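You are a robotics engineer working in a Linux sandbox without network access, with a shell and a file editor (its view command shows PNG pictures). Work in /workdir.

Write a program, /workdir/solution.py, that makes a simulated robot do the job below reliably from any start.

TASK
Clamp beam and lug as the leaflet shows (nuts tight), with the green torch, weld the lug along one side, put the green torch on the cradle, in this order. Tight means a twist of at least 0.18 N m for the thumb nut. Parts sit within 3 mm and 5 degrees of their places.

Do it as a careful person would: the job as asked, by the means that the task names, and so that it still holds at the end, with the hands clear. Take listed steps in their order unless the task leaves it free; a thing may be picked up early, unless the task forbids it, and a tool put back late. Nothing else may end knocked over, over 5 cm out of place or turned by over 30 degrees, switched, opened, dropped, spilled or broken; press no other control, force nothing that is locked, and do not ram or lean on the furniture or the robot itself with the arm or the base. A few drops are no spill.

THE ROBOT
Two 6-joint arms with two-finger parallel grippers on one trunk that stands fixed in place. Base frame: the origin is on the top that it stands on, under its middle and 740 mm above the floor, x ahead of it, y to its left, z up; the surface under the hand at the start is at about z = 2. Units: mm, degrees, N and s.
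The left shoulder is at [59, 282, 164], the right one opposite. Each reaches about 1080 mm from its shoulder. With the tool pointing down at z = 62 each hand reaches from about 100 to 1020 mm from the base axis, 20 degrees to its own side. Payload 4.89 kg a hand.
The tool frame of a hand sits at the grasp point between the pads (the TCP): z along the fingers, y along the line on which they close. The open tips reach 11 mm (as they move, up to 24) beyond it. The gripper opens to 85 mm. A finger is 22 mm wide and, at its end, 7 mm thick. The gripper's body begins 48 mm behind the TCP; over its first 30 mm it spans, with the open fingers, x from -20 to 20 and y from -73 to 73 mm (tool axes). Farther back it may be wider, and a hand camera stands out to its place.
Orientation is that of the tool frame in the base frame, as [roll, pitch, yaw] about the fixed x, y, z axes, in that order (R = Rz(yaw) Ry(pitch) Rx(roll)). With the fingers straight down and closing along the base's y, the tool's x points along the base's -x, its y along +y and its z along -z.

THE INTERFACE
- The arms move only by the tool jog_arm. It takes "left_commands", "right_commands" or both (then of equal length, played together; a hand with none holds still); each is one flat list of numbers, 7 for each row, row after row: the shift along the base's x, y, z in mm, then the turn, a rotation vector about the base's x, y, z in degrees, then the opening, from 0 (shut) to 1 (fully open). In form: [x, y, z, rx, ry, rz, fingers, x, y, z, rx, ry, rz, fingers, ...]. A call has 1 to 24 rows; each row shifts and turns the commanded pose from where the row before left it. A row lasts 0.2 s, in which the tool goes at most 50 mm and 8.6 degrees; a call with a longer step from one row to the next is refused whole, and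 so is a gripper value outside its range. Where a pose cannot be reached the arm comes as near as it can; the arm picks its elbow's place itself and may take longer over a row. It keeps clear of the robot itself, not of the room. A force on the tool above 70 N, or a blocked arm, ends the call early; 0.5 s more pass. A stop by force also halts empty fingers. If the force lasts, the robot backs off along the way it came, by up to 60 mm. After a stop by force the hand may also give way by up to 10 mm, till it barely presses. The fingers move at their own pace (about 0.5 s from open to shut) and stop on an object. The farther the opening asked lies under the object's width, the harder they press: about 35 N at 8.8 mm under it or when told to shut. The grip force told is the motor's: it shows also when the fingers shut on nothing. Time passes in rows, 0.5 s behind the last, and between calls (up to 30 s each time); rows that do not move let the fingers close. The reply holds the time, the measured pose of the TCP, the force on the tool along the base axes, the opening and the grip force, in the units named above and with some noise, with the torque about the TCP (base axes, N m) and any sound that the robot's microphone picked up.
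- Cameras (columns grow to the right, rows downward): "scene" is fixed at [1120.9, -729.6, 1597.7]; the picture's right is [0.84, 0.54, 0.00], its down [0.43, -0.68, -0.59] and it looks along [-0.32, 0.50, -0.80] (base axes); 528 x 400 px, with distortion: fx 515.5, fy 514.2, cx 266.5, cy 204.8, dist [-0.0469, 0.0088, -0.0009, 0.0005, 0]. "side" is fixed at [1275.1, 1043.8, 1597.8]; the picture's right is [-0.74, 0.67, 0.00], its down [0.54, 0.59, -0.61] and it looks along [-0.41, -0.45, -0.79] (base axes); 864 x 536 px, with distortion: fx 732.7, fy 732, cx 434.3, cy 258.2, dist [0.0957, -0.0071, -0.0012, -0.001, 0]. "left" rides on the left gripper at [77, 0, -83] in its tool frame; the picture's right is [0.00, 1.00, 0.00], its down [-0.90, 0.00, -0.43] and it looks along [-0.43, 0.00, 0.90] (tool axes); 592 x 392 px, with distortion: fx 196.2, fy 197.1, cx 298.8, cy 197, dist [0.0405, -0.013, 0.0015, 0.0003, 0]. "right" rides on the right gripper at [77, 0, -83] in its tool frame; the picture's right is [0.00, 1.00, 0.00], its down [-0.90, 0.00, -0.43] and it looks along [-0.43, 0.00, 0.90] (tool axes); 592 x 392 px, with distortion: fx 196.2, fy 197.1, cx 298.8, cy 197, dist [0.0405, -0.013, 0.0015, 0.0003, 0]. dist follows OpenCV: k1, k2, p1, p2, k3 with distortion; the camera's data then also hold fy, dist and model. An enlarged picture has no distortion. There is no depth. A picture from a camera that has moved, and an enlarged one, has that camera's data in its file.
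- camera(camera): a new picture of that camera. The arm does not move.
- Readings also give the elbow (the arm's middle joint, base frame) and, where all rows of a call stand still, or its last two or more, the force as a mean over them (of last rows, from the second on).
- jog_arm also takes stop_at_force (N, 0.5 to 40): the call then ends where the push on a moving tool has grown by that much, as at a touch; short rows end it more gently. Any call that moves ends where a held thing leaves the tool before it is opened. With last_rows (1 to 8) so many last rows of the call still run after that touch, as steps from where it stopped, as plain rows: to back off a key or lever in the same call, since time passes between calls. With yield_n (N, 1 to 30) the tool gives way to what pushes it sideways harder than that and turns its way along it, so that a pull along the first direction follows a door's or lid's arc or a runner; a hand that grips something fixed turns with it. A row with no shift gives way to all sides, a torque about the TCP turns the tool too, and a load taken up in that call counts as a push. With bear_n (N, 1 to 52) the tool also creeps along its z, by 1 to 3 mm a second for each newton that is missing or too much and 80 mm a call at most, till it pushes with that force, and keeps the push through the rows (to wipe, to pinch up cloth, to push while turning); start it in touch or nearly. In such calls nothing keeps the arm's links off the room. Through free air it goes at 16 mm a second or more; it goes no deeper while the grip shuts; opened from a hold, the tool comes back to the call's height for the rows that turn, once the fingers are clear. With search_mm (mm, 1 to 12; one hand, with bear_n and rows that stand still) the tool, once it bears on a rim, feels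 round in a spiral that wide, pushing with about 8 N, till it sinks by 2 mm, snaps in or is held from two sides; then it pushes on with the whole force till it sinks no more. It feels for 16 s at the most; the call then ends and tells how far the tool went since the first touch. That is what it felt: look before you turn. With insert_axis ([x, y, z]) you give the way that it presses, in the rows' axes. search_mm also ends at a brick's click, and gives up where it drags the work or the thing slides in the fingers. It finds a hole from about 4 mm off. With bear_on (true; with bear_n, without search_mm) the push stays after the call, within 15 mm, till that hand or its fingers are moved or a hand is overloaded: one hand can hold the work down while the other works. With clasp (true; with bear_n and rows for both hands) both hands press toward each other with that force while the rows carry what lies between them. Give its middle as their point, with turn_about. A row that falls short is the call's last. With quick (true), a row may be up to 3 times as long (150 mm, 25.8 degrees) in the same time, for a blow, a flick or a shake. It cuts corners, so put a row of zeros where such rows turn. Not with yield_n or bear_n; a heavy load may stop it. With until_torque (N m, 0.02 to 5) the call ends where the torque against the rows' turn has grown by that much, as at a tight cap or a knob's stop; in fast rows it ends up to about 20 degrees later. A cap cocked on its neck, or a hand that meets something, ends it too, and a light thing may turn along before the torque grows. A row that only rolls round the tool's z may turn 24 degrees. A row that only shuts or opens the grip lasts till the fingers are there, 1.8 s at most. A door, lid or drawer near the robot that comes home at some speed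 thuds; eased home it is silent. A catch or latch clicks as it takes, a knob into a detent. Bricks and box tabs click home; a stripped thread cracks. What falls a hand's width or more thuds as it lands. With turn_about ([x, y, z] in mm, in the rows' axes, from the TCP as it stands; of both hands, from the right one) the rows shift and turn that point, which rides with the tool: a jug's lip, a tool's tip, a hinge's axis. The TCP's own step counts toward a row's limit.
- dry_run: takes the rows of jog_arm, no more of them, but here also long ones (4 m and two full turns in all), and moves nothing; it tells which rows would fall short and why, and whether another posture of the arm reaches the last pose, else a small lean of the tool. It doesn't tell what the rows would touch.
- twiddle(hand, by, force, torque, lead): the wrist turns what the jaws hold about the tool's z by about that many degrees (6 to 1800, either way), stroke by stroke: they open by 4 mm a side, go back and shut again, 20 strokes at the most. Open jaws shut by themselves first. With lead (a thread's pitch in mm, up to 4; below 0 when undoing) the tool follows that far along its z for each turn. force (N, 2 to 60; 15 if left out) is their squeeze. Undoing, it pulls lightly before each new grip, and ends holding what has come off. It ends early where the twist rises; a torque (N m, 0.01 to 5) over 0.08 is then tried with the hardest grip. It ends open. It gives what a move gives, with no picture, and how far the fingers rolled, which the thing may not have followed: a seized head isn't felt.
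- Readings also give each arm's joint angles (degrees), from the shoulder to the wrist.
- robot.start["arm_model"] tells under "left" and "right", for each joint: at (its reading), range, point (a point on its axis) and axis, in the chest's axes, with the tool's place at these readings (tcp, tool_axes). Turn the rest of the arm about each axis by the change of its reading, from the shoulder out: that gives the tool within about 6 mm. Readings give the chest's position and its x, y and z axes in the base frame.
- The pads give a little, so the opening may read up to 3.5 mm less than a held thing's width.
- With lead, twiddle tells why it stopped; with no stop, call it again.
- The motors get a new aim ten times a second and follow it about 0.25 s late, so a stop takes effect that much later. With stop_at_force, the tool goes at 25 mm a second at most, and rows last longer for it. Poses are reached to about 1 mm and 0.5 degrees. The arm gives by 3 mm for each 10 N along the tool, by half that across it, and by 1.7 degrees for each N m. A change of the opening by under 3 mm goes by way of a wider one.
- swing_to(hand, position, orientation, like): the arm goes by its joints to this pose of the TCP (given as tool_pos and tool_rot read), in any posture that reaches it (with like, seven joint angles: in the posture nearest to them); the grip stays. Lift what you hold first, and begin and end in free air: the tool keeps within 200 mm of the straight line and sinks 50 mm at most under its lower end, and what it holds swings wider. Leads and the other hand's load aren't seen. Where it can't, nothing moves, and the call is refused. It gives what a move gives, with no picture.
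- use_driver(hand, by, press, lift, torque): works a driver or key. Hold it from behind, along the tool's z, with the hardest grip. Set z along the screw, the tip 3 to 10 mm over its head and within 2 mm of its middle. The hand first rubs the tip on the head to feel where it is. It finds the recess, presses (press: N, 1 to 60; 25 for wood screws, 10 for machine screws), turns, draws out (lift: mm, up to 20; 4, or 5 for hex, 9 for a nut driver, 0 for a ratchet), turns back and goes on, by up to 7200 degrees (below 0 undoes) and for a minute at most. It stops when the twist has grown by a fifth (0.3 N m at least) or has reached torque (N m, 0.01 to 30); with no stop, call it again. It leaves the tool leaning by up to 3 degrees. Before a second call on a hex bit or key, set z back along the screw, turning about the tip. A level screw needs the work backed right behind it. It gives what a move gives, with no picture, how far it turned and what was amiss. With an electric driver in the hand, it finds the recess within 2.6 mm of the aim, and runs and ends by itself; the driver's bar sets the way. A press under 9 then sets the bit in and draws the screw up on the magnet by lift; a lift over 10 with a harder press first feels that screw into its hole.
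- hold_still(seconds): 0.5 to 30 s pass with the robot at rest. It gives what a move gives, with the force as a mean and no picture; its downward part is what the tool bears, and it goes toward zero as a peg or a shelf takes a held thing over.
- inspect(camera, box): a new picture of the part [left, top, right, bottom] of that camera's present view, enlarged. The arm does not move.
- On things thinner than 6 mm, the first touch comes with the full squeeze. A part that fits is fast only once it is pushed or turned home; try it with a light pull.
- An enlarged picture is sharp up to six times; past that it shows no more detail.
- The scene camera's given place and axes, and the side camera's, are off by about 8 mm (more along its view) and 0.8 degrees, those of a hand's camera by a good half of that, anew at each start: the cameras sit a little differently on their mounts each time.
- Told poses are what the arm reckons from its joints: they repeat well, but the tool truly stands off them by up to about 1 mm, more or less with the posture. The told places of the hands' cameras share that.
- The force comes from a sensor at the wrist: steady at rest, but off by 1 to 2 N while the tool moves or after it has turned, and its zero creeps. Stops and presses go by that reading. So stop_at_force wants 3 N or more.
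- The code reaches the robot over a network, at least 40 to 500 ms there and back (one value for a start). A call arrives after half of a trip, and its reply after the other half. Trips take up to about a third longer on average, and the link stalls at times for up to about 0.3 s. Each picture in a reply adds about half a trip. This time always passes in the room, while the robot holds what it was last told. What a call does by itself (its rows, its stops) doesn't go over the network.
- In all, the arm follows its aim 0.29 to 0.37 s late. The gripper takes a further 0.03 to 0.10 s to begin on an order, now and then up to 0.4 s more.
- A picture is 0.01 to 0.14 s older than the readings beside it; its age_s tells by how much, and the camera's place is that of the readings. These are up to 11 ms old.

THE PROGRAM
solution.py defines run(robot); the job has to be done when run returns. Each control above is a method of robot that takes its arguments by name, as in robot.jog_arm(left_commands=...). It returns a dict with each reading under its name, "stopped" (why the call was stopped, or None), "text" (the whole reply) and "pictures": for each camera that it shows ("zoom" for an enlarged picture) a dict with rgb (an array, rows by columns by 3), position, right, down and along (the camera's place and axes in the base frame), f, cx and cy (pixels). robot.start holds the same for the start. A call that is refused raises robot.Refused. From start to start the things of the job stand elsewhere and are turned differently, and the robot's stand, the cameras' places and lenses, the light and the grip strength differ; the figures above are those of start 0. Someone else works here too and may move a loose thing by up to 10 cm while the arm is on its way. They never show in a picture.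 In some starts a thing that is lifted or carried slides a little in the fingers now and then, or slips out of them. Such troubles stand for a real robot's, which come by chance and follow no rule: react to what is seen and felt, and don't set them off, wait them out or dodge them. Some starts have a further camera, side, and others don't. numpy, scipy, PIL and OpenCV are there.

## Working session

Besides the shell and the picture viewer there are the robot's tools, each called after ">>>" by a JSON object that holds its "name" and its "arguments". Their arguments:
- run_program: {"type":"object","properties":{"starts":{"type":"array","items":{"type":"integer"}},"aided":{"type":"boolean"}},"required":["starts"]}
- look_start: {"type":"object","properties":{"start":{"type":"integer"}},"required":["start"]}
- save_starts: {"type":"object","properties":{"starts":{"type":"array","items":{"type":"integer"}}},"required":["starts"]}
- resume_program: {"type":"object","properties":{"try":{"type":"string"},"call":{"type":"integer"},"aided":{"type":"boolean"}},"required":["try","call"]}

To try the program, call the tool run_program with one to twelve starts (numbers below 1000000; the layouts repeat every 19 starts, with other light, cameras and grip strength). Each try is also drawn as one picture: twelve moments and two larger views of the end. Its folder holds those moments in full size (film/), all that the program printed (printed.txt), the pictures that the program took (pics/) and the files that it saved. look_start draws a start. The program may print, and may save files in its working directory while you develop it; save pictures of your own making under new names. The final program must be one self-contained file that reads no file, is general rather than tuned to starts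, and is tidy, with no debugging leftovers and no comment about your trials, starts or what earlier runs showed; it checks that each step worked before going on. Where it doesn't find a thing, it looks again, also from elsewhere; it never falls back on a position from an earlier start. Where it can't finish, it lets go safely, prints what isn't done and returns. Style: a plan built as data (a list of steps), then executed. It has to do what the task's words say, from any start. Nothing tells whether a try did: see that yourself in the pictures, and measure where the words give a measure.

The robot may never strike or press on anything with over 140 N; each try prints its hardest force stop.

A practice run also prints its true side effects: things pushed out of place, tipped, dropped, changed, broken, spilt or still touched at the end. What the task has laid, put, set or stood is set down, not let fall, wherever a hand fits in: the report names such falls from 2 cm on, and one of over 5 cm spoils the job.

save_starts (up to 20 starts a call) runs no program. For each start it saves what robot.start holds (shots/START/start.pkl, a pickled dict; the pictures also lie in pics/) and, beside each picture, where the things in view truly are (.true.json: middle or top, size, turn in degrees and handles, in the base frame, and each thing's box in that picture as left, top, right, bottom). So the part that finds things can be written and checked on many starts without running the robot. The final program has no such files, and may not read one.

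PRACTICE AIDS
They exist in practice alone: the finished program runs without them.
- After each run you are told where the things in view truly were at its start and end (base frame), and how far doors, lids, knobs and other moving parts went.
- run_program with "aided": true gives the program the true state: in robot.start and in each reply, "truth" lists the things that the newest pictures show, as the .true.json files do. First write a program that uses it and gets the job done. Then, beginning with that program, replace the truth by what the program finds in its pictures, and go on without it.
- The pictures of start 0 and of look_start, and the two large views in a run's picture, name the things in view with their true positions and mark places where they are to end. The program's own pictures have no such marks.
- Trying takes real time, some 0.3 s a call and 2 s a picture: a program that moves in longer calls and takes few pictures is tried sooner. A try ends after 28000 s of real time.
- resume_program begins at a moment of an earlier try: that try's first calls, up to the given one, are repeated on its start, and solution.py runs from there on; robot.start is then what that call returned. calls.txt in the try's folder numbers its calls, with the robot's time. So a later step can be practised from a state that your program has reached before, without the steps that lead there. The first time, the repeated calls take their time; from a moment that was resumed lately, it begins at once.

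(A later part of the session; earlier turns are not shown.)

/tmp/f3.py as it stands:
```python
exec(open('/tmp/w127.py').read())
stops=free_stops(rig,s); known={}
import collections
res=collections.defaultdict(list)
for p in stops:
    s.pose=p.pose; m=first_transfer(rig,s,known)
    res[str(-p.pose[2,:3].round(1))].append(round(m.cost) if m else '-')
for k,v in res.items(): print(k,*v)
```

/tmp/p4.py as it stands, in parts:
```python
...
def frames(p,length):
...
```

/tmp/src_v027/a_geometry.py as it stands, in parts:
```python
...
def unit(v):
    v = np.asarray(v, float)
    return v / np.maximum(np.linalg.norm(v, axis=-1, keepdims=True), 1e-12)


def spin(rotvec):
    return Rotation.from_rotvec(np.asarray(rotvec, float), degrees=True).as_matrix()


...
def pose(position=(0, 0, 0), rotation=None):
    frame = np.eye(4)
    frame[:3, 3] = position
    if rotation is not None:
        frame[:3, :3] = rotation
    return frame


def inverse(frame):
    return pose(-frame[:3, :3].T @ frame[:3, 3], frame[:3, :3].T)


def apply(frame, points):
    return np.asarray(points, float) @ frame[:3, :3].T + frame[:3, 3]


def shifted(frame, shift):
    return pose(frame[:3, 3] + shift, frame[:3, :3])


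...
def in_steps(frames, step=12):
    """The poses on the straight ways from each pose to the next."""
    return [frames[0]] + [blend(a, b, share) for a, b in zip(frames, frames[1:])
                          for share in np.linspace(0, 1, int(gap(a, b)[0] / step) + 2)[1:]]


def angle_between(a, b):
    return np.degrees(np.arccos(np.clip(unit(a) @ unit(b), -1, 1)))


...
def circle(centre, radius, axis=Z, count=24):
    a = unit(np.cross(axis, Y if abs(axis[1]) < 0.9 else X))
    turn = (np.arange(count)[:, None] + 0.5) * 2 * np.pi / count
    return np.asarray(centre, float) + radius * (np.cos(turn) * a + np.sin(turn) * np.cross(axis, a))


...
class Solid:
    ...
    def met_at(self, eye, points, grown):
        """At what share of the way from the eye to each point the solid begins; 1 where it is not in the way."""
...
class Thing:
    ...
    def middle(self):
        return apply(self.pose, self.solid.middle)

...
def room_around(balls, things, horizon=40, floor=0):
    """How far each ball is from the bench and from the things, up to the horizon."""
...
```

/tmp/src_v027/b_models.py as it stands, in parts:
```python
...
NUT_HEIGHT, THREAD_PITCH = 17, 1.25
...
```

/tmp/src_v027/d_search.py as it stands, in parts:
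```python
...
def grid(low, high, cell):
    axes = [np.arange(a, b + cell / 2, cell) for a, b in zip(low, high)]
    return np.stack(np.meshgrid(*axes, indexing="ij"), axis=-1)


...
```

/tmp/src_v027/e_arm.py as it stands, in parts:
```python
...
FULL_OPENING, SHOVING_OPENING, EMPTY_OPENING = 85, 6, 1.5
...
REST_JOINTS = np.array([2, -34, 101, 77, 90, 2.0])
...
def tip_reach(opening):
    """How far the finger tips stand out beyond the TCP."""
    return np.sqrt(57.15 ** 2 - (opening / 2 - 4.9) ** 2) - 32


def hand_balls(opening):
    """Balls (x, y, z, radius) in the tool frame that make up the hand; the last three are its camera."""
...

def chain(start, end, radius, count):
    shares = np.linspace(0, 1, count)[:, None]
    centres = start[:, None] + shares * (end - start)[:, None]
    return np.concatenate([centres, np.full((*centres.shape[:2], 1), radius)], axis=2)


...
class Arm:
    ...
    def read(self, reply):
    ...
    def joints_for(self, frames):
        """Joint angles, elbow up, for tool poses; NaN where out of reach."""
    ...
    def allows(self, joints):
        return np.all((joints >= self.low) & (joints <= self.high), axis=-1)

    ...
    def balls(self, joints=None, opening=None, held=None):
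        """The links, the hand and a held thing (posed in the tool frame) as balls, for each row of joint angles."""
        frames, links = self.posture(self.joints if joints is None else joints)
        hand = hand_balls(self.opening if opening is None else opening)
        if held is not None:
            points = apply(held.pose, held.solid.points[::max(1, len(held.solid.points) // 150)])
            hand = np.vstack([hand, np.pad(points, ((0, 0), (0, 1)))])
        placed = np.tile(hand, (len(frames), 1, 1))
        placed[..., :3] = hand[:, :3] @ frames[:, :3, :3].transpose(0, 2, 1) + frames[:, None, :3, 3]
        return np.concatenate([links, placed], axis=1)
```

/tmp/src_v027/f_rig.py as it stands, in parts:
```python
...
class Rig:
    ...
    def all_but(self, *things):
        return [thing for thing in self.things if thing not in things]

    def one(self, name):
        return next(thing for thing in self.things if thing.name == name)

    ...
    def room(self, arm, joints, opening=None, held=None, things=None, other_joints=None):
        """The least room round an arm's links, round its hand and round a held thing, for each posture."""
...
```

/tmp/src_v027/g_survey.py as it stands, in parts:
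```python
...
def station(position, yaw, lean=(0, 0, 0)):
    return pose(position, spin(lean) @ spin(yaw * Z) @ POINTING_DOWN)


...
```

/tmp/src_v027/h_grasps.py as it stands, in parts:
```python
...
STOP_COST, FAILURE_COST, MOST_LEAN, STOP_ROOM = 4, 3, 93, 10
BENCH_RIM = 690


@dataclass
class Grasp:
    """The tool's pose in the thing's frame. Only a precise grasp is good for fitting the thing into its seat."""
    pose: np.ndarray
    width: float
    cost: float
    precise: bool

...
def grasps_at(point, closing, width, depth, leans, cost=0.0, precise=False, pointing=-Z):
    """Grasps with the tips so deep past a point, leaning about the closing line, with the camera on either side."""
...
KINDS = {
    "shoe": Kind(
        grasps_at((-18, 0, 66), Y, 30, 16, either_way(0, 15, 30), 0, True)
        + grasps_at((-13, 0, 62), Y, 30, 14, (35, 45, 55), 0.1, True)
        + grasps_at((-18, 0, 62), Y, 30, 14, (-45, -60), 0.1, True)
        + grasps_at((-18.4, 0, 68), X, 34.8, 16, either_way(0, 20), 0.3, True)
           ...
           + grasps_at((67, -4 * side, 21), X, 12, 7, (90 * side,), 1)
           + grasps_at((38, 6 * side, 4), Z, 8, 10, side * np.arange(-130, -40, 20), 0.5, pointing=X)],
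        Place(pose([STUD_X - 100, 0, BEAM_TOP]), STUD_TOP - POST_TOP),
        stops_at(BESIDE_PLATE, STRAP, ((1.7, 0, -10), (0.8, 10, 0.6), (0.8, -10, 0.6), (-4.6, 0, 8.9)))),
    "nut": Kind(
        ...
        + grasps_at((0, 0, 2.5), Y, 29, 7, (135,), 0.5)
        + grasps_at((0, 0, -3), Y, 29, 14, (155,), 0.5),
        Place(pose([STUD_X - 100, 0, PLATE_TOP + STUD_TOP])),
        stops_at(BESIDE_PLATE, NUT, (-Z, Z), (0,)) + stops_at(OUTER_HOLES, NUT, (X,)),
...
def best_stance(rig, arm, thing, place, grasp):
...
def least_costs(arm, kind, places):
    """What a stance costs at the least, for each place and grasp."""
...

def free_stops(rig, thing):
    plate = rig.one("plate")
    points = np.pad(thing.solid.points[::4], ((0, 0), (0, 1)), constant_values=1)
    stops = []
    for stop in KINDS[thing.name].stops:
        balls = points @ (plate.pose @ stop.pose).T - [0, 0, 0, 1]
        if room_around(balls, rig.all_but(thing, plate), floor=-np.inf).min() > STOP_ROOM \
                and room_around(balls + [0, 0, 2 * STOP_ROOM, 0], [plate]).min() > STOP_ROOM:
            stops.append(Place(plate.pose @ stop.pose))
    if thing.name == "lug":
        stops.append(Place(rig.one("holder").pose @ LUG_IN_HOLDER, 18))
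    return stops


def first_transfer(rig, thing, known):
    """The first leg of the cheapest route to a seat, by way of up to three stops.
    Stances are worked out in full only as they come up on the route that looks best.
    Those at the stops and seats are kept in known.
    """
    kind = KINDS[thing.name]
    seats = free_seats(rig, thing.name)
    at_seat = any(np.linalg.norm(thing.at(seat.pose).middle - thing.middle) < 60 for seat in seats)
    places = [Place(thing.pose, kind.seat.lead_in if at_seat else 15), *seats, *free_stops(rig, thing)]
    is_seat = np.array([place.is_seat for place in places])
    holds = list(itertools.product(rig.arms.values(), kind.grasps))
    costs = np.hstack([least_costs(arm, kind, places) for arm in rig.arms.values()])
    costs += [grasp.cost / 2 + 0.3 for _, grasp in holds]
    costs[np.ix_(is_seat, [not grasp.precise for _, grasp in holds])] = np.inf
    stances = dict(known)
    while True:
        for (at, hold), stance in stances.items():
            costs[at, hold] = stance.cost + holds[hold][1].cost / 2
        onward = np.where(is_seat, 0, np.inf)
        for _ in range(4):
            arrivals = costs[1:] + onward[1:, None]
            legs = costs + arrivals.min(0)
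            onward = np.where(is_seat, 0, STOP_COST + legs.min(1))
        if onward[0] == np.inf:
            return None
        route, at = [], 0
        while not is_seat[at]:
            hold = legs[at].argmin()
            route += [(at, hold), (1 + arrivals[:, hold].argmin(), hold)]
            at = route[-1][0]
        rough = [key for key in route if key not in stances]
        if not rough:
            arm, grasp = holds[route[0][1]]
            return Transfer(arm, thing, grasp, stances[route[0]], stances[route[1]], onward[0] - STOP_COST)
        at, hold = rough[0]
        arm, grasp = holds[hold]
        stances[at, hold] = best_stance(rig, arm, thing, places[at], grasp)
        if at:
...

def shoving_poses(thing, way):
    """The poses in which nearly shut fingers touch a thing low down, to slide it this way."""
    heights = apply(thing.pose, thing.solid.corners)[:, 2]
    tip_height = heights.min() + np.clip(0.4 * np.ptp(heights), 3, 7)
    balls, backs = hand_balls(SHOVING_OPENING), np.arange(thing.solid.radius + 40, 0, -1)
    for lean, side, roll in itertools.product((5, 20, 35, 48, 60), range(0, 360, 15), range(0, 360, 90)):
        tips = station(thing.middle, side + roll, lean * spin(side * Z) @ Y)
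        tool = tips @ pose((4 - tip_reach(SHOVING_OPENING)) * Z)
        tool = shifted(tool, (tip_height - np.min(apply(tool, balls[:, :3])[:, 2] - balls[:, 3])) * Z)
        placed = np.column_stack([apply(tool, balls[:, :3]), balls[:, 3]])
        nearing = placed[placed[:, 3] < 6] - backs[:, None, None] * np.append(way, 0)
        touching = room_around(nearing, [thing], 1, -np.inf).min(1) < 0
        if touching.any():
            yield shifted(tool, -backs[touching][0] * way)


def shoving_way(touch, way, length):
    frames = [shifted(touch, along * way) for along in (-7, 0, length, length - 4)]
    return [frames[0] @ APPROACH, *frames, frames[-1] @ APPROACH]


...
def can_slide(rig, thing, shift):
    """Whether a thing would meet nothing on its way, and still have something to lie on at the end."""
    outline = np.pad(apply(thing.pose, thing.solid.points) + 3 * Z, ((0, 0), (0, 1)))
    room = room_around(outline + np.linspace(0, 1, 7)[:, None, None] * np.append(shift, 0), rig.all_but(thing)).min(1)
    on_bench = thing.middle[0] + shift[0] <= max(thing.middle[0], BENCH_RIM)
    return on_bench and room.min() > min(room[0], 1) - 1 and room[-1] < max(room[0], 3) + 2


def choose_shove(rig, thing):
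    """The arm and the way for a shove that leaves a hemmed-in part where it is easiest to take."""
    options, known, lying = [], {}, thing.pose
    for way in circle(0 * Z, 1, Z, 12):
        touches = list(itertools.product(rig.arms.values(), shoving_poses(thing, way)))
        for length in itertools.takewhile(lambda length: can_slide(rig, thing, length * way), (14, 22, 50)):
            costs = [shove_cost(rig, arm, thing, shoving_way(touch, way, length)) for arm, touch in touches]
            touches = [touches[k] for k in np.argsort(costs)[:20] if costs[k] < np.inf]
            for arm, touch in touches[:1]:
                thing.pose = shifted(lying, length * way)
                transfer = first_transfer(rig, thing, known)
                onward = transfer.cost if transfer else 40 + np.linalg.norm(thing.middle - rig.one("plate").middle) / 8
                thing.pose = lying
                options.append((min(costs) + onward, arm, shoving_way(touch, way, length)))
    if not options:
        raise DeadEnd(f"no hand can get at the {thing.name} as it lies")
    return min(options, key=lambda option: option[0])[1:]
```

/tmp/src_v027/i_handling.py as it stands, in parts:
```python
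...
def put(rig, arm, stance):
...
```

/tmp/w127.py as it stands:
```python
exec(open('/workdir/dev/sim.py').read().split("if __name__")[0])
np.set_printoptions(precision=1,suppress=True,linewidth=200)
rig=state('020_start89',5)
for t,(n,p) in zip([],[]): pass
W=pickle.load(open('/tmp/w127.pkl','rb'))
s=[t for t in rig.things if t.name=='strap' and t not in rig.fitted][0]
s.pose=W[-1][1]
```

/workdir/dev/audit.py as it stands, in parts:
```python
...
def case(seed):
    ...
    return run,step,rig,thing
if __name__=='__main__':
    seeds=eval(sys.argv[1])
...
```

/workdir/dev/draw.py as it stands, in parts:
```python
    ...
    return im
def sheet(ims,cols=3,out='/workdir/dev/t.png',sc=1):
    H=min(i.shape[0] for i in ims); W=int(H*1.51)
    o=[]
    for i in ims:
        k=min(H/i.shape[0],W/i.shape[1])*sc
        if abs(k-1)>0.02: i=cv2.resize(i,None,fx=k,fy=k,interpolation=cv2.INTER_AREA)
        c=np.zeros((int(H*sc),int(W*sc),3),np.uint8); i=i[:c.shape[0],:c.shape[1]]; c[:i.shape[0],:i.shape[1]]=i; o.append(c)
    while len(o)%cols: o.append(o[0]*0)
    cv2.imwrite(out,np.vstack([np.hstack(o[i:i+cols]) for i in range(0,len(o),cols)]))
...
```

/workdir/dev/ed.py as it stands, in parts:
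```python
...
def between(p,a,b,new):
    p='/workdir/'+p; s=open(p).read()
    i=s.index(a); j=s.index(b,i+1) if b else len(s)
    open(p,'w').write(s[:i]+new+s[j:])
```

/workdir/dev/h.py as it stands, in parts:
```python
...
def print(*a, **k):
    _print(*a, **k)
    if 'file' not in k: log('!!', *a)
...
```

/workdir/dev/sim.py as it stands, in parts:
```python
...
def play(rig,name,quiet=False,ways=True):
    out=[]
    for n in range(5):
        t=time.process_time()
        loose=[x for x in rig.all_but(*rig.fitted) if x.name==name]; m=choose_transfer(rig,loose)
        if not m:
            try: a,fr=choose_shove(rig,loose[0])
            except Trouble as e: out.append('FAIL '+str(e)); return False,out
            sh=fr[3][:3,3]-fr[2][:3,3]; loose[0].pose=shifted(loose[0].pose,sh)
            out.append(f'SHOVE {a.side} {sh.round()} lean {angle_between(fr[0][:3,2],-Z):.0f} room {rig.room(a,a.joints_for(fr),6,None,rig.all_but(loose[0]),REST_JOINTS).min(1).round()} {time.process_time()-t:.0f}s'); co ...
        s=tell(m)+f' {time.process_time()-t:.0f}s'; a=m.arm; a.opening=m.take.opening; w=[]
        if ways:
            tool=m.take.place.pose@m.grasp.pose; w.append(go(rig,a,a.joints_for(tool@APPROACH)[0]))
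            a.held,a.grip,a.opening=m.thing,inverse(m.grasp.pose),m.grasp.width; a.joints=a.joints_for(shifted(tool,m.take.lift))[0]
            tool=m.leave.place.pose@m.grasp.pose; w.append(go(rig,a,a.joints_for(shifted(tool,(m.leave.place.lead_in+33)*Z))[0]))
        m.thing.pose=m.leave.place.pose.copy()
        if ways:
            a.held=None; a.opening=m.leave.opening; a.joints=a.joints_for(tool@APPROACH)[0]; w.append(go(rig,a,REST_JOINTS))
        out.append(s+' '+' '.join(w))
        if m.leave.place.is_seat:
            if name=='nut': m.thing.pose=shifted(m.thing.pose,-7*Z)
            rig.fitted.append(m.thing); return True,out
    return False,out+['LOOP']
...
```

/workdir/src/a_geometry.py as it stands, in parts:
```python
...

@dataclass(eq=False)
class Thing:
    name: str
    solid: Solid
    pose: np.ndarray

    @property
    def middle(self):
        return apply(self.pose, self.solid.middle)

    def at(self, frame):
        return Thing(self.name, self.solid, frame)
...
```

```bash
cd /workdir; cat dev/ed.py; python - <<'E'
import sys; sys.path.insert(0,'dev')
p='src/h_grasps.py'; s=open(p).read()
def sub(a,b):
    global s
    assert s.count(a)==1,(s.count(a),a); s=s.replace(a,b)
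sub('''@dataclass
class Place:
    """Where a thing lies or may be put. lead_in is how far it goes down into what holds it there."""
    pose: np.ndarray
    lead_in: float = 0
    is_seat: bool = False
''','''@dataclass(eq=False)
class Place:
    """Where a thing lies or may be put. lead_in is how far it goes down into what holds it there.

    A thing that is set down on an edge tips over into another place.
    """
    pose: np.ndarray
    lead_in: float = 0
    is_seat: bool = False
    tips_into: "Place" = None
''')
sub('''def free_stops(rig, thing):''','''def on_edge(solid, stop):
    """The place from which a strap that is still half on its back tips into a stop where it lies on its side."""
    axis = unit(np.cross(stop.pose[:3, :3] @ STRAP_BACK, -Z))
    frame = shifted(pose(rotation=spin(TIPPING_ANGLE * axis)) @ pose(rotation=stop.pose[:3, :3]), stop.pose[:3, 3])
    return Place(shifted(frame, -apply(frame, solid.corners)[:, 2].min() * Z), tips_into=stop)


def free_stops(rig, thing):''')
sub('''    if thing.name == "lug":
        stops.append(''','''    if thing.name == "strap":
        stops += [on_edge(thing.solid, stop) for stop in stops if abs(stop.pose[2, 1]) > 0.9]
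    if thing.name == "lug":
        stops.append(''')
sub('''    holds = list(''','''    ends = [places.index(place.tips_into or place) for place in places]
    holds = list(''')
sub("arrivals = costs[1:] + onward[1:, None]","arrivals = costs[1:] + onward[ends[1:], None]")
sub("at = route[-1][0]","at = ends[route[-1][0]]")
sub("(0.8, -10, 0.6), (-4.6, 0, 8.9)))),","(0.8, -10, 0.6), STRAP_BACK))),")
sub("BENCH_RIM = 690\n","BENCH_RIM = 690\nSTRAP_BACK, TIPPING_ANGLE = (-4.6, 0, 8.9), 38\n")
open(p,'w').write(s)
E
python /tmp/f3.py; cat > /tmp/f4.py <<'E'
exec(open('/tmp/w127.py').read())
print(*play(rig,'strap')[1],sep='\n')
E
sed -i 's/m.thing.pose=m.leave.place.pose.copy()/m.thing.pose=(m.leave.place.tips_into or m.leave.place).pose.copy()/' dev/sim.py; python /tmp/f4.py
```

```text
def sub(p,*pairs):
    p='/workdir/'+p; s=open(p).read()
    for a,b in pairs:
        assert a in s,(p,a)
        s=s.replace(a,b)
    open(p,'w').write(s)
def between(p,a,b,new):
    p='/workdir/'+p; s=open(p).read()
    i=s.index(a); j=s.index(b,i+1) if b else len(s)
    open(p,'w').write(s[:i]+new+s[j:])
[ 0.2  0.  -1. ] 1 1 0 0 1 1 0 0 1 1 0 3 1 1 0 0 1 1 1
[ 0.2 -0.  -1. ] 0 0 0 1 0 0 0 1 0 0 0 1 0 1 1 1 0 0 0 1 0
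[0.1 1.  0.1] 13 13 13 13 10 8 13 13 13 8 13 9 8 13 15 13 13 13 8 13 9 8 13 13 13 13 13 13 13 13 13 13 13 13 8 13 8 9 9 9 13
[ 0.1 -1.   0.1] 8 13 13 8 13 13 13 8 13 13 13 8 8 13 13 8 13 13 13 13 8 10 13 9 13 13 13 13 13 13 13 9 13 13 13 13 8 9 13 13 13
[-0.5  0.   0.9] 15 15 15 15 15 15 15 15 15 15 15 15 15 15 17 15
[-0.5 -0.   0.9] 15 15 15 15 15 15 15 15 15 15 15 15 15 16 15
[-0.2  0.8  0.6] 13 13 14 14 13 13 13 13 13 14 14 13 13 13 26 13 14 13 14 14 13 14 13 13 13 14 13 13 14 15 13 13 14 13 13 13 13 13 13 14 14
[-0.2 -0.8  0.6] 14 13 14 14 13 13 13 13 13 15 14 14 13 13 13 13 13 14 14 14 13 13 13 13 13 14 14 16 14 13 13 13 14 14 13 14 13 13 13 15 13
strap [591. 142.] l w22 STOP to [660.  29.  17.] dn[-0.5  0.   0.9] cost 21.0 (0.3 0.4) lean 12 18 4s 3 3 2
strap [660.  29.] l w31 STOP to [661. 197.  21.] dn[-0.2  0.8  0.6] cost 15.4 (0.1 1.9) lean 12 51 3s 2 4 2
strap [660. 199.] l w37 STOP to [660.  29.  24.] dn[ 0.2  0.  -1. ] cost 8.5 (1.5 1.2) lean 49 46 1s 2 4 2
strap [660.  29.] l w41  to [490. 121. 151.] dn[ 0.  0. -1.] cost 0.7 (0.3 0.4) lean 0 10 0s 2 3 2
```

```bash
cd /workdir; sed -i 's/(-4.6, 0, 8.9), 38/(-4.6, 0, 8.9), 42/' src/h_grasps.py; python - <<'E'
s=open('dev/audit.py').read()
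i=s.index("if __name__=='__main__':")
s=s[:i]+'''def takeable(rig,thing):
    if thing.name!='nut': return first_transfer(rig,thing,{})
    kind=KINDS['nut']; pl=Place(thing.pose,15)
    for a in rig.arms.values():
        for c,g in zip(least_costs(a,kind,[pl])[0],kind.grasps):
            if c<np.inf and best_stance(rig,a,thing,pl,g).cost<np.inf: return True
def recover(rig,thing,out):
    for n in range(4):
        if takeable(rig,thing): return True
        if QUICK: return False
        try: a,fr=choose_shove(rig,thing)
        except Trouble as e: out.append(str(e)); return False
        sh=fr[3][:3,3]-fr[2][:3,3]; thing.pose=shifted(thing.pose,sh); rig.failures.append((a,fr[2]))
        out.append(f'SHOVE {a.side} {sh.round()} lean {angle_between(fr[0][:3,2],-Z):.0f}')
    return False
QUICK=len(sys.argv)>2
if __name__=='__main__':
    for seed in eval(sys.argv[1]):
        run,step,rig,thing=case(seed); head=f'{seed} {run} s{step} {thing.name} {(thing.middle-rig.one("plate").pose[:3,3]).round()} dn{-thing.pose[2,:3]}'
        t=time.process_time(); out=[]; ok=recover(rig,thing,out)
        print('OK  ' if ok else 'FAIL',head,f'{time.process_time()-t:.0f}s n{len(out)}','|',' || '.join(out),flush=True)
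'''
open('dev/audit.py','w').write(s)
E
export OMP_NUM_THREADS=1 OPENBLAS_NUM_THREADS=1
(timeout 570 python dev/audit.py "range(0,400)" q > /tmp/a0.txt 2>&1 &) ; timeout 570 python dev/audit.py "range(400,800)" q > /tmp/a1.txt 2>&1; cat /tmp/a0.txt /tmp/a1.txt | awk '{print $1,$5}' | sort | uniq -c
```

```text
      2 FAIL beam
     61 FAIL lug
     41 FAIL nut
      3 FAIL shoe
     13 FAIL strap
     94 OK beam
     34 OK lug
    151 OK nut
    189 OK shoe
    179 OK strap
```

```bash
cd /workdir; export OMP_NUM_THREADS=1 OPENBLAS_NUM_THREADS=1; grep -h ^FAIL /tmp/a[01].txt | awk '{print $2}' > /tmp/hard.txt; A=$(sed -n '1~2p' /tmp/hard.txt | tr '\n' ','); B=$(sed -n '2~2p' /tmp/hard.txt | tr '\n' ','); (python dev/audit.py "[$A]" > /tmp/b0.txt 2>&1 &) ; python dev/audit.py "[$B]" > /tmp/b1.txt 2>&1; sleep 1; echo done
```

```text
Still running in the background as job /tmp/bash_jobs.1000/08941f049161 (pid 11024).
```

```bash
cd /workdir; cat /tmp/b0.txt /tmp/b1.txt | sort -k5,5 -k1,1 | sed 's/SHOVE //g; s/ 0\.\]/]/g; s/0[0-9]*_start[0-9]* //; s/  */ /g; s/no hand can.*/X/' | cut -c1-190
```

```text
OK 242 s3 beam [ 37. -55. 65.] dn[ 0. 1. -0.] 74s n1 | left [-13. -48. ] lean 20
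FAIL 127 s8 lug [-82. 219. 16.] dn[-0. -1. -0.3] 87s n4 | left [-16. -16. ] lean 20 || right [21. 6. ] lean 20 || right [14. 4. ] lean 20 || right [14. 4. ] lean 20
FAIL 135 s8 lug [-89. 186. 30.] dn[-0.9 -0.4 0.2] 43s n2 | left [-10. -10. ] lean 20 || X
FAIL 151 s8 lug [-112. 233. 16.] dn[ 0.3 -0.9 0.2] 34s n3 | left [-14. 4. ] lean 20 || left [ 16. -16. ] lean 20 || X
FAIL 215 s8 lug [-103. 265. 11.] dn[ 0. -1. ] 101s n4 | left [ 10. -10. ] lean 35 || left [14. 4. ] lean 20 || left [-14. 4. ] lean 20 || left [-10. 10. ] lean 5
FAIL 231 s8 lug [-37. 63. 74.] dn[-0.9 -0.3 0.2] 60s n3 | left [ 4. 14. ] lean 20 || right [ 4. -14. ] lean 35 || X
FAIL 239 s8 lug [-31. 231. 6.] dn[-0.1 -1. 0. ] 13s n1 | X
FAIL 31 s8 lug [-83. 231. 11.] dn[-0. -1. ] 96s n4 | left [-14. -4. ] lean 5 || left [-14. -4. ] lean 20 || left [ 16. -16. ] lean 20 || left [-48. 13. ] lean 5
FAIL 55 s8 lug [-35. 91. 75.] dn[-0.9 -0.2 0.4] 24s n1 | X
FAIL 7 s8 lug [-31. 9. 74.] dn[1. 0.1 0.1] 54s n2 | right [ 4. 14. ] lean 35 || X
FAIL 79 s8 lug [-88. 242. 23.] dn[-0.1 -1. -0.3] 105s n4 | left [-14. -4. ] lean 20 || left [14. 4. ] lean 20 || left [-14. 4. ] lean 20 || left [-16. 16. ] lean 5
FAIL 87 s8 lug [-25. 121. 118.] dn[0.5 0.1 0.8] 55s n4 | right [ 4. 14. ] lean 48 || left [10. 10. ] lean 20 || left [-10. -10. ] lean 35 || left [-10. -10. ] lean 60
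FAIL 95 s8 lug [58. 39. 45.] dn[-0. -1. ] 146s n4 | left [-35. -35. ] lean 60 || left [-14. -4. ] lean 60 || left [-10. 10. ] lean 48 || X
OK 103 s8 lug [-65. 212. 27.] dn[-0.2 -0.9 0.3] 35s n1 | left [-35. -35. ] lean 5
OK 119 s8 lug [-74. 92. 46.] dn[ 0. -1. ] 30s n1 | left [-13. -48. ] lean 5
OK 159 s8 lug [-49. 142. 51.] dn[-0.1 -1. -0.1] 22s n1 | left [-35. -35. ] lean 5
OK 175 s8 lug [-48. 150. 49.] dn[-0.1 -1. -0.2] 41s n2 | left [-14. -4. ] lean 60 || left [-21. -6. ] lean 60
OK 199 s8 lug [-81. 136. 45.] dn[ 0. -1. ] 50s n1 | left [-13. 48. ] lean 5
OK 23 s8 lug [-64. 65. 46.] dn[0. 1.] 99s n2 | right [-13. -48. ] lean 35 || right [-35. 35. ] lean 48
OK 247 s8 lug [28. 52. 82.] dn[-0.4 0. 0.9] 43s n1 | left [-13. -48. ] lean 60
OK 39 s8 lug [-55. 142. 50.] dn[-0.1 1. 0.1] 14s n1 | left [ 4. 14. ] lean 5
OK 71 s8 lug [-65. 158. 46.] dn[-0.1 1. 0.2] 26s n1 | left [-10. -10. ] lean 20
FAIL 126 s7 nut [ 3. 188. 11.] dn[-0. 0.9 -0.4] 15s n1 | X
FAIL 165 s6 nut [112. 21. 12.] dn[-0.9 -0.4 -0.2] 20s n1 | X
FAIL 22 s7 nut [115. 16. 11.] dn[-0.9 0.4 0.4] 24s n1 | X
FAIL 221 s6 nut [112. 145. 13.] dn[ 0.5 -0.9 -0.1] 16s n1 | X
FAIL 238 s7 nut [ 30. 174. 49.] dn[-0.1 0.9 0.3] 45s n2 | left [-14. -4. ] lean 35 || X
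FAIL 253 s6 nut [114. 70. 11.] dn[-0.9 0.4 0.4] 18s n1 | X
FAIL 29 s6 nut [112. 53. 11.] dn[-0.9 0.4 0.4] 19s n1 | X
FAIL 30 s7 nut [115. 66. 10.] dn[-0.1 0.9 -0.3] 33s n2 | left [ -6. -21. ] lean 20 || X
FAIL 78 s7 nut [-34. 121. 61.] dn[ 0. -0.1 -1. ] 12s n1 | X
FAIL 85 s6 nut [-48. 92. 52.] dn[-0.1 0.9 -0.3] 126s n4 | left [ 4. -14. ] lean 5 || right [-4. 14. ] lean 48 || left [ 4. -14. ] lean 5 || right [-4. 14. ] lean 48
OK 310 s7 nut [ 45. 107. 54.] dn[ 1. -0.1 0.1] 114s n1 | left [ 13. -48. ] lean 48
OK 46 s7 nut [-62. 296. 12.] dn[0.2 0.3 0.9] 115s n1 | left [ 16. -16. ] lean 35
OK 62 s7 nut [ 18. 146. 52.] dn[-0.1 0.9 -0.3] 102s n1 | left [-48. 13. ] lean 60
FAIL 57 s2 shoe [149. -69. 34.] dn[0.7 0. 0.7] 177s n4 | left [ 6. 21. ] lean 20 || left [-6. 21. ] lean 5 || left [ 4. 14. ] lean 20 || left [-4. 14. ] lean 20
FAIL 115 s4 strap [ -84. -125. 35.] dn[ 0.1 -0.1 1. ] 26s n1 | X
FAIL 12 s5 strap [ 43. -87. 63.] dn[ 0. -1. -0.] 30s n1 | X
FAIL 211 s4 strap [ 98. -173. 22.] dn[-0.3 -0.6 0.7] 28s n1 | X
OK 44 s5 strap [-120. -90. 17.] dn[-0.5 0. 0.9] 47s n1 | left [-16. 16. ] lean 60
```

```bash
cd /workdir; sed -n 52,75p src/b_models.py; cat > dev/plot.py <<'E'
sys_argv=__import__('sys').argv; seeds=eval(sys_argv[1]); del sys_argv[1:]
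exec(open('/workdir/dev/audit.py').read().split("if __name__=='__main__':\n    for seed")[0])
ims=[]
for seed in seeds:
    run,step,rig,thing=case(seed); c=thing.middle; cell=0.8
    P=grid([c[0]-100,c[1]-100,0],[c[0]+100,c[1]+100,0],cell)[:,:,0]; H=np.zeros(P.shape[:2]); who=np.zeros(P.shape[:2],bool)
    for t in rig.things:
        near=np.linalg.norm(P[...,:2]-t.middle[:2],axis=2)<t.solid.radius
        if not near.any(): continue
        b=inverse(t.pose); h=np.zeros_like(H); h[near]=1e6*(1-t.solid.met_at(apply(b,1e6*Z),apply(b,P[near]),0))
        who=np.where(h>H,t is thing,who); H=np.maximum(H,h)
    g=np.clip(40+H*1.5,0,255); e=np.hypot(*np.gradient(H))>1.5
    im=np.dstack([g,g,g]); im[who]=np.column_stack([0*H[who],np.clip(120+5*(H[who]-c[2]),0,255),255+0*H[who]]); im[e]*=0.4
    im=np.ascontiguousarray(np.uint8(im)); cv2.putText(im,f'{seed} {thing.name} z{c[2]:.0f}',(4,14),0,0.5,(255,255,0),1); ims.append(np.pad(im,((0,2),(0,2),(0,0))))
while len(ims)%6: ims.append(ims[0]*0)
cv2.imwrite('/workdir/dev/t.png',np.vstack([np.hstack(ims[i:i+6]) for i in range(0,len(ims),6)]))
E
python dev/plot.py "[127,135,151,215,231,239,31,55,7,79,87,95,126,165,22,221,238,30,78,85,57,115,12,211]"
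```

```text
LUG = Solid([np.vstack([box(-32, 32, -3, 3, 0, 1)] + [(32 * np.cos(a), y, 50 + 32 * np.sin(a))
                                                      for a in np.linspace(0, np.pi, 17) for y in (-3, 3)])],
            [((0, 3 * side, 53), 11.1, side * Y) for side in (-1, 1)])
HOLDER = Solid([box(-45, 45, -25, 25, 0, 8), *both_sides(box(-30, 30, 5.6, 16, 7, 26))])
BOARD = Solid([box(-110, 110, -90, 90, 0, 14), box(-87, -63, -50, 54, 1, 28), box(-22, 2, -50, 54, 1, 28)],
              [((x, y, 14), 8.5, Z) for x in (40, 90) for y in (-45, 35)], spacing=5)
TORCH = Solid([np.vstack([prism(-120, -6, octagon(15.1, 16.1, 6)), prism(-126, 0, octagon(9.5, 10.1, 3.8))]),
               turned(0 * X, [(-1, 4.6), (30, 4.6)], X), turned(0 * X, [(-125, 12.1), (-161, 7.8)], X),
               turned(40 * X, [(18.7, 10.5), (28.4, 10.5)], NOZZLE_WAY),
               turned(40 * X, [(28, 9.8), (59, 9.8), (77.6, 7)], NOZZLE_WAY),
               box(-52.4, -22.4, -21.5, -14, -8, 8)], spacing=3)
CRADLE = Solid([box(-72.5, 72.5, -40, 40, 0, 4)]
               + [piece for x in (-59.5, 49.5) for piece in (
                   box(x, x + 10, -24, 24, 1, 69),
                   *both_sides(prism(x, x + 10, [(16, 68), (24, 68), (24, 87), (20.2, 87), (16, 79)])))], spacing=3)
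LEAFLET = sign(193, 420, 265, 146)
CARD = sign(117, 270, 169, 93)
WELDER = Solid([np.vstack([prism(-145, 145, np.add(octagon(110, 140, 10), (0, 150))),
                           box(-155, 155, -100, 100, 20, 280)]),
                *cord([(-102, 0, 285), (-90, 0, 324), (90, 0, 324), (102, 0, 285)], 6.5),
                box(150, 186, -64, -32, 172, 204)], spacing=10)
```

View /workdir/dev/t.png

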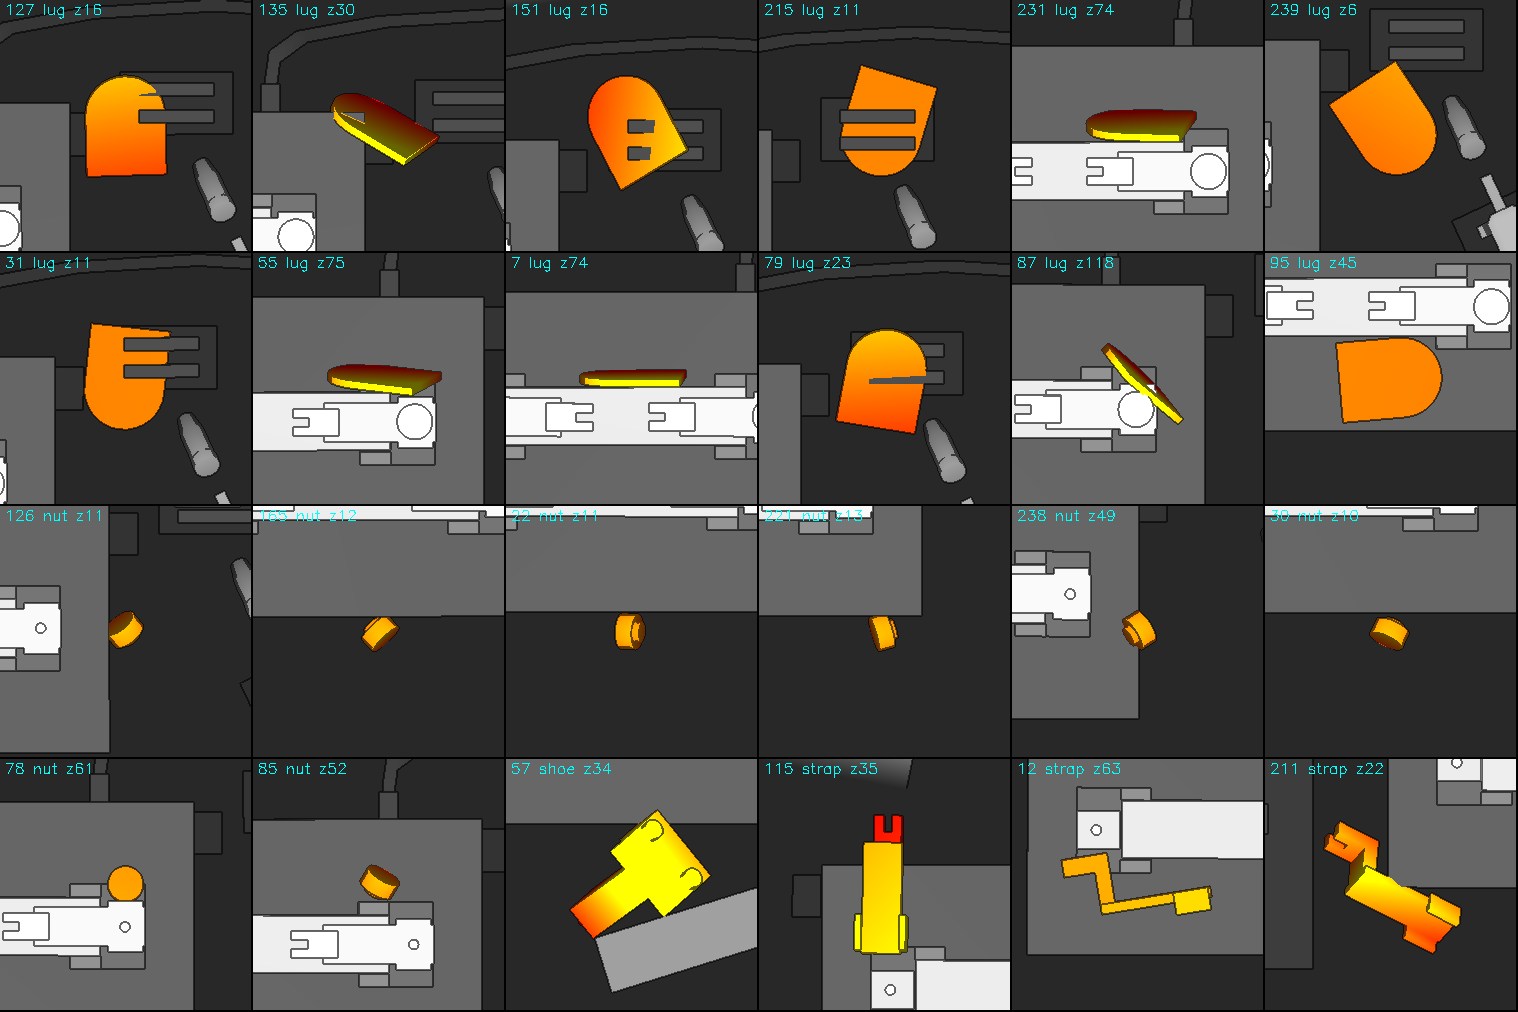

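```bash
cd /workdir; kill -- -$(cat /tmp/bash_jobs.1000/08941f049161/pid); pkill -f dev/audit.py; cat > /tmp/aud.py <<'E'
import sys; ARGS=sys.argv[1:]; del sys.argv[1:]
exec(open('/workdir/dev/audit.py').read().split("if __name__=='__main__':\n    for seed")[0])
E
cat > /tmp/f5.py <<'E'
exec(open('/tmp/aud.py').read())
for seed in eval(ARGS[0]):
    run,step,rig,thing=case(seed); print(seed,thing.name,thing.middle)
    for way in circle(0*Z,1,Z,12):
        if not can_slide(rig,thing,14*way): continue
        best=[]
        for arm,touch in itertools.product(rig.arms.values(),shoving_poses(thing,way)):
            fr=shoving_way(touch,way,14); j=arm.joints_for(fr)
            if not arm.allows(j).all(): continue
            r=rig.room(arm,j,6,None,rig.all_but(thing),REST_JOINTS).min(1)
            r0=rig.room(arm,arm.joints_for(in_steps(fr[:2],24)),6,None,rig.things,REST_JOINTS).min(1)
            best.append((round(min(r[1],r0[1],r[0]),1),arm.side,r[:2],r0[1].round(1),round(angle_between(touch[:3,2],-Z))))
        print(' ',way,len(best),max(best,key=lambda b:b[0],default=None))
E
python /tmp/f5.py "[22,165,221,12]"; grep -n "def spread" -A8 src/a_geometry.py; grep -n "def circle" -A8 src/a_geometry.py; grep -n "def in_steps" -A8 src/*.py
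```

```text
22 nut [605.  165.8  11.2]
  [ 0.3 -1.   0. ] 632 (np.float64(-1.6), 'left', array([ 4.8, -1.6]), np.float64(-1.6), 48)
  [ 0.7 -0.7  0. ] 650 (np.float64(-17.2), 'left', array([  7.8, -17.2]), np.float64(-17.2), 48)
  [ 1.  -0.3  0. ] 660 (np.float64(-22.4), 'left', array([ 40. , -22.4]), np.float64(-22.4), 20)
  [1.  0.3 0. ] 664 (np.float64(-22.4), 'left', array([ 40. , -22.4]), np.float64(-22.4), 20)
  [0.7 0.7 0. ] 666 (np.float64(-17.2), 'left', array([  9.4, -17.2]), np.float64(-17.2), 48)
  [0.3 1.  0. ] 653 (np.float64(-1.9), 'left', array([ 3.1, -1.9]), np.float64(-1.9), 48)
165 nut [601.6 270.5  11.9]
  [ 0.3 -1.   0. ] 569 (np.float64(-6.2), 'left', array([13.7, -6.2]), np.float64(-6.2), 48)
  [ 0.7 -0.7  0. ] 590 (np.float64(-20.2), 'left', array([ 40. , -20.2]), np.float64(-20.2), 35)
  [ 1.  -0.3  0. ] 612 (np.float64(-22.3), 'left', array([ 19.6, -22.3]), np.float64(-22.3), 48)
  [1.  0.3 0. ] 622 (np.float64(-22.3), 'left', array([ 19. , -22.3]), np.float64(-22.3), 48)
  [0.7 0.7 0. ] 621 (np.float64(-19.1), 'left', array([ 40. , -19.1]), np.float64(-19.1), 20)
  [0.3 1.  0. ] 623 (np.float64(-5.2), 'left', array([12.9, -5.2]), np.float64(-5.2), 48)
221 nut [602.4 395.5  12.7]
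  [ 0.3 -1.   0. ] 440 (np.float64(-3.4), 'left', array([-3.3, -3.4]), np.float64(-2.1), 60)
  [ 0.7 -0.7  0. ] 462 (np.float64(-14.0), 'left', array([ -1.2, -14. ]), np.float64(-14.0), 60)
  [ 1.  -0.3  0. ] 478 (np.float64(-22.0), 'left', array([ 40., -22.]), np.float64(-22.0), 35)
  [1.  0.3 0. ] 475 (np.float64(-22.4), 'left', array([ 39.3, -22.4]), np.float64(-22.4), 35)
  [0.7 0.7 0. ] 476 (np.float64(-21.1), 'left', array([ 38.1, -21.1]), np.float64(-21.1), 35)
  [0.3 1.  0. ] 472 (np.float64(-5.0), 'left', array([15.2, -5. ]), np.float64(-5.0), 48)
12 strap [533.4 163.1  63.2]
  [ 0.3 -1.   0. ] 665 (np.float64(-0.1), 'left', array([40. , -0.1]), np.float64(-0.1), 48)
  [ 0.7 -0.7  0. ] 690 (np.float64(-6.7), 'left', array([40. , -6.7]), np.float64(-6.4), 48)
  [ 1.  -0.3  0. ] 696 (np.float64(-7.5), 'left', array([40. , -7.5]), np.float64(-7.5), 20)
  [1.  0.3 0. ] 702 (np.float64(-7.4), 'left', array([40. , -7.4]), np.float64(-7.4), 20)
179:    def spread(self, count):
180-        """So many samples of the sharp edges: their points, tangents and the normals on either side."""
181-        sharp = np.flatnonzero(~self.rounded)
182-        index = sharp[np.linspace(0, len(sharp) - 1, count).astype(int)]
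183-        return self.points[index], self.tangents[index], self.face_a[index], self.face_b[index]
184-
185-
186-def resting(solid, down):
187-    """The pose in which a solid lies on the origin, on that face of its hull which looks most nearly this way."""
100:def circle(centre, radius, axis=Z, count=24):
101-    a = unit(np.cross(axis, Y if abs(axis[1]) < 0.9 else X))
102-    turn = (np.arange(count)[:, None] + 0.5) * 2 * np.pi / count
103-    return np.asarray(centre, float) + radius * (np.cos(turn) * a + np.sin(turn) * np.cross(axis, a))
104-
105-
106-def turned(origin, profile, axis=Z):
107-    """A round piece from (place along the axis, radius) pairs."""
108-    return np.vstack([circle(np.add(origin, at * axis), radius, axis) for at, radius in profile])
src/a_geometry.py:70:def in_steps(frames, step=12):
src/a_geometry.py-71-    """The poses on the straight ways from each pose to the next."""
src/a_geometry.py-72-    return [frames[0]] + [blend(a, b, share) for a, b in zip(frames, frames[1:])
src/a_geometry.py-73-                          for share in np.linspace(0, 1, int(gap(a, b)[0] / step) + 2)[1:]]
src/a_geometry.py-74-
src/a_geometry.py-75-
src/a_geometry.py-76-def angle_between(a, b):
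src/a_geometry.py-77-    return np.degrees(np.arccos(np.clip(unit(a) @ unit(b), -1, 1)))
src/a_geometry.py-78-
```

```bash
cd /workdir; sed -n 112,184p src/a_geometry.py; python - <<'E'
import sys; sys.path.insert(0,'dev')
from ed import *
between('src/h_grasps.py','def shoving_poses','def shoving_way','''def shoving_poses(rig, thing, way):
    """The poses in which nearly shut fingers touch a thing low down, and nothing else, to slide it this way."""
    tools = np.array([station(thing.middle + aside * np.cross(Z, way), side + roll, lean * spin(side * Z) @ Y)
                      for aside in (0, -8, 8) for lean in (5, 20, 35, 48, 60)
                      for side in range(0, 360, 15) for roll in range(0, 360, 90)])
    tools = tools @ pose((4 - tip_reach(SHOVING_OPENING)) * Z)
    hand = hand_balls(SHOVING_OPENING)
    balls = placed(hand, tools)
    heights = apply(thing.pose, thing.solid.corners)[:, 2]
    tip_height = heights.min() + np.clip(0.4 * np.ptp(heights), 3, 7)
    shifts = np.tile(np.append(-(thing.solid.radius + 40) * way, 0), (len(tools), 1, 1))
    shifts[:, 0, 2] = tip_height - np.min(balls[..., 2] - balls[..., 3], axis=1)
    for _ in range(12):
        ahead = room_around(balls[:, hand[:, 3] < 6] + shifts, [thing], 30, -np.inf).min(1)
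        shifts[:, 0, :3] += np.outer(ahead, way)
    tools[:, :3, 3] += shifts[:, 0, :3]
    return tools[(ahead < 0.5) & (room_around(balls + shifts, rig.all_but(thing), 2).min(1) > 1)]


''')
sub('src/h_grasps.py',('''    for way in circle(0 * Z, 1, Z, 12):
        touches = list(itertools.product(rig.arms.values(), shoving_poses(thing, way)))
        for length in itertools.takewhile(lambda length: can_slide(rig, thing, length * way), (14, 22, 50)):
''','''    for way in spin(np.outer(np.arange(0, 360, 22.5), Z)) @ rig.one("plate").pose[:3, 0]:
        lengths = list(itertools.takewhile(lambda length: can_slide(rig, thing, length * way), (14, 22, 50)))
        touches = list(itertools.product(rig.arms.values(), shoving_poses(rig, thing, way))) if lengths else []
        for length in lengths:
'''),
('''        + grasps_at((0, 0, -3), Y, 29, 14, (155,), 0.5),''','''        + grasps_at((0, 0, -3), Y, 29, 14, (155,), 0.5)
        + grasps_at((0, 0, 8.5), Z, NUT_HEIGHT, 3, (0,), 1.5, pointing=X),'''),
('''           + grasps_at((38, 6 * side, 4), Z, 8, 10, side * np.arange(-130, -40, 20), 0.5, pointing=X)],''',
'''           + grasps_at((38, 6 * side, 4), Z, 8, 10, side * np.arange(-130, -40, 20), 0.5, pointing=X)
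           + grasps_at((-6, 15 * side, -1), Z, 18, 8, side * np.arange(-130, -20, 20), 1.5, pointing=X)],'''))
sub('src/e_arm.py',('''        placed = np.tile(hand, (len(frames), 1, 1))
        placed[..., :3] = hand[:, :3] @ frames[:, :3, :3].transpose(0, 2, 1) + frames[:, None, :3, 3]
        return np.concatenate([links, placed], axis=1)
''','''        return np.concatenate([links, placed(hand, frames)], axis=1)
'''),('''def chain(start''','''def placed(balls, frames):
    moved = np.tile(balls, (len(frames), 1, 1))
    moved[..., :3] = balls[:, :3] @ frames[:, :3, :3].transpose(0, 2, 1) + frames[:, None, :3, 3]
    return moved


def chain(start'''))
E
grep -n "placed" src/*.py
```

```text
    """A union of convex pieces, with sample points along the edges that a camera can see.

    rims are further circles drawn on its faces, as (centre, radius, normal of the face).
    """

    def __init__(self, pieces, rims=(), spacing=2.5):
        self.pieces, self.spacing = pieces, spacing
        self.corners = np.vstack(pieces)
        self.middle = (self.corners.min(0) + self.corners.max(0)) / 2
        self.radius = np.linalg.norm(self.corners - self.middle, axis=1).max()
        self.lows = np.array([piece.min(0) for piece in pieces])
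        self.highs = np.array([piece.max(0) for piece in pieces])
        hulls = [ConvexHull(piece) for piece in pieces]
        planes = [h.equations[np.unique(h.equations.round(4) + 0.0, axis=0, return_index=True)[1]] for h in hulls]
        self.first_plane = np.cumsum([0] + [len(p) for p in planes[:-1]])
        self.planes = np.vstack(planes)
        samples = np.array([s for hull in hulls for s in self._edge_samples(hull, spacing)])
        samples = list(samples[self._is_crease(samples)])
        for centre, radius, normal in rims:
            for point in circle(centre, radius, normal, 16):
                samples.append([point, unit(np.cross(normal, point - centre)), normal, normal])
        self.points, self.tangents, self.face_a, self.face_b = np.array(samples, float).transpose(1, 0, 2)
        bend = np.sum(self.face_a * self.face_b, axis=1)
        self.rounded = (bend > 0.9) & (bend < 0.99999)

    @staticmethod
    def _edge_samples(hull, spacing):
        for face, neighbours in enumerate(hull.neighbors):
            for k, other in enumerate(neighbours):
                normals = hull.equations[[face, other], :3]
                if other < face or normals[0] @ normals[1] > 0.9999:
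                    continue
                a, b = hull.points[np.delete(hull.simplices[face], k)]
                count = max(1, int(round(np.linalg.norm(b - a) / spacing)))
                for share in (np.arange(count) + 0.5) / count:
                    yield [a + share * (b - a), unit(b - a), *normals]

    def _is_crease(self, samples):
        """False for edges that are buried in, or flush with, another piece."""
        points, tangents, normals = samples[:, 0], samples[:, 1], samples[:, 2]
        filled = 0
        for turn in (np.arange(16) + 0.25) * np.pi / 8:
            around = np.cos(turn) * normals + np.sin(turn) * np.cross(tangents, normals)
            filled = filled + (self.distance(points + 0.2 * around) < 0)
        rounded = np.sum(normals * samples[:, 3], axis=1) > 0.9
        return (filled < 15) & ((filled != 8) | rounded)

    def distance(self, points):
        """How far the points are from the solid at the least; below zero inside it."""
        heights = np.maximum.reduceat(points @ self.planes[:, :3].T + self.planes[:, 3], self.first_plane, axis=1)
        beyond = np.maximum(self.lows - points[:, None], points[:, None] - self.highs)
        from_boxes = np.linalg.norm(np.maximum(beyond, 0), axis=2) + np.minimum(beyond.max(2), 0)
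        return np.maximum(heights, from_boxes).min(1)

    def met_at(self, eye, points, grown):
        """At what share of the way from the eye to each point the solid begins; 1 where it is not in the way."""
        height = self.planes[:, :3] @ eye + self.planes[:, 3] - grown
        slope = (points - eye) @ self.planes[:, :3].T
        slope[np.abs(slope) < 1e-9] = 1e-9
        crossing = -height / slope
        enters = np.maximum.reduceat(np.where(slope < 0, crossing, 0), self.first_plane, axis=1)
        leaves = np.minimum.reduceat(np.where(slope > 0, crossing, 1), self.first_plane, axis=1)
        return np.where(np.maximum(enters, 0) < np.minimum(leaves, 1), enters, 1).min(1)

    def hides(self, eye, points, grown=-0.15):
        return self.met_at(eye, points, grown) < 1

    def spread(self, count):
        """So many samples of the sharp edges: their points, tangents and the normals on either side."""
        sharp = np.flatnonzero(~self.rounded)
        index = sharp[np.linspace(0, len(sharp) - 1, count).astype(int)]
        return self.points[index], self.tangents[index], self.face_a[index], self.face_b[index]

src/e_arm.py:33:def placed(balls, frames):
src/e_arm.py:133:        return np.concatenate([links, placed(hand, frames)], axis=1)
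src/h_grasps.py:335:    balls = placed(hand, tools)
```

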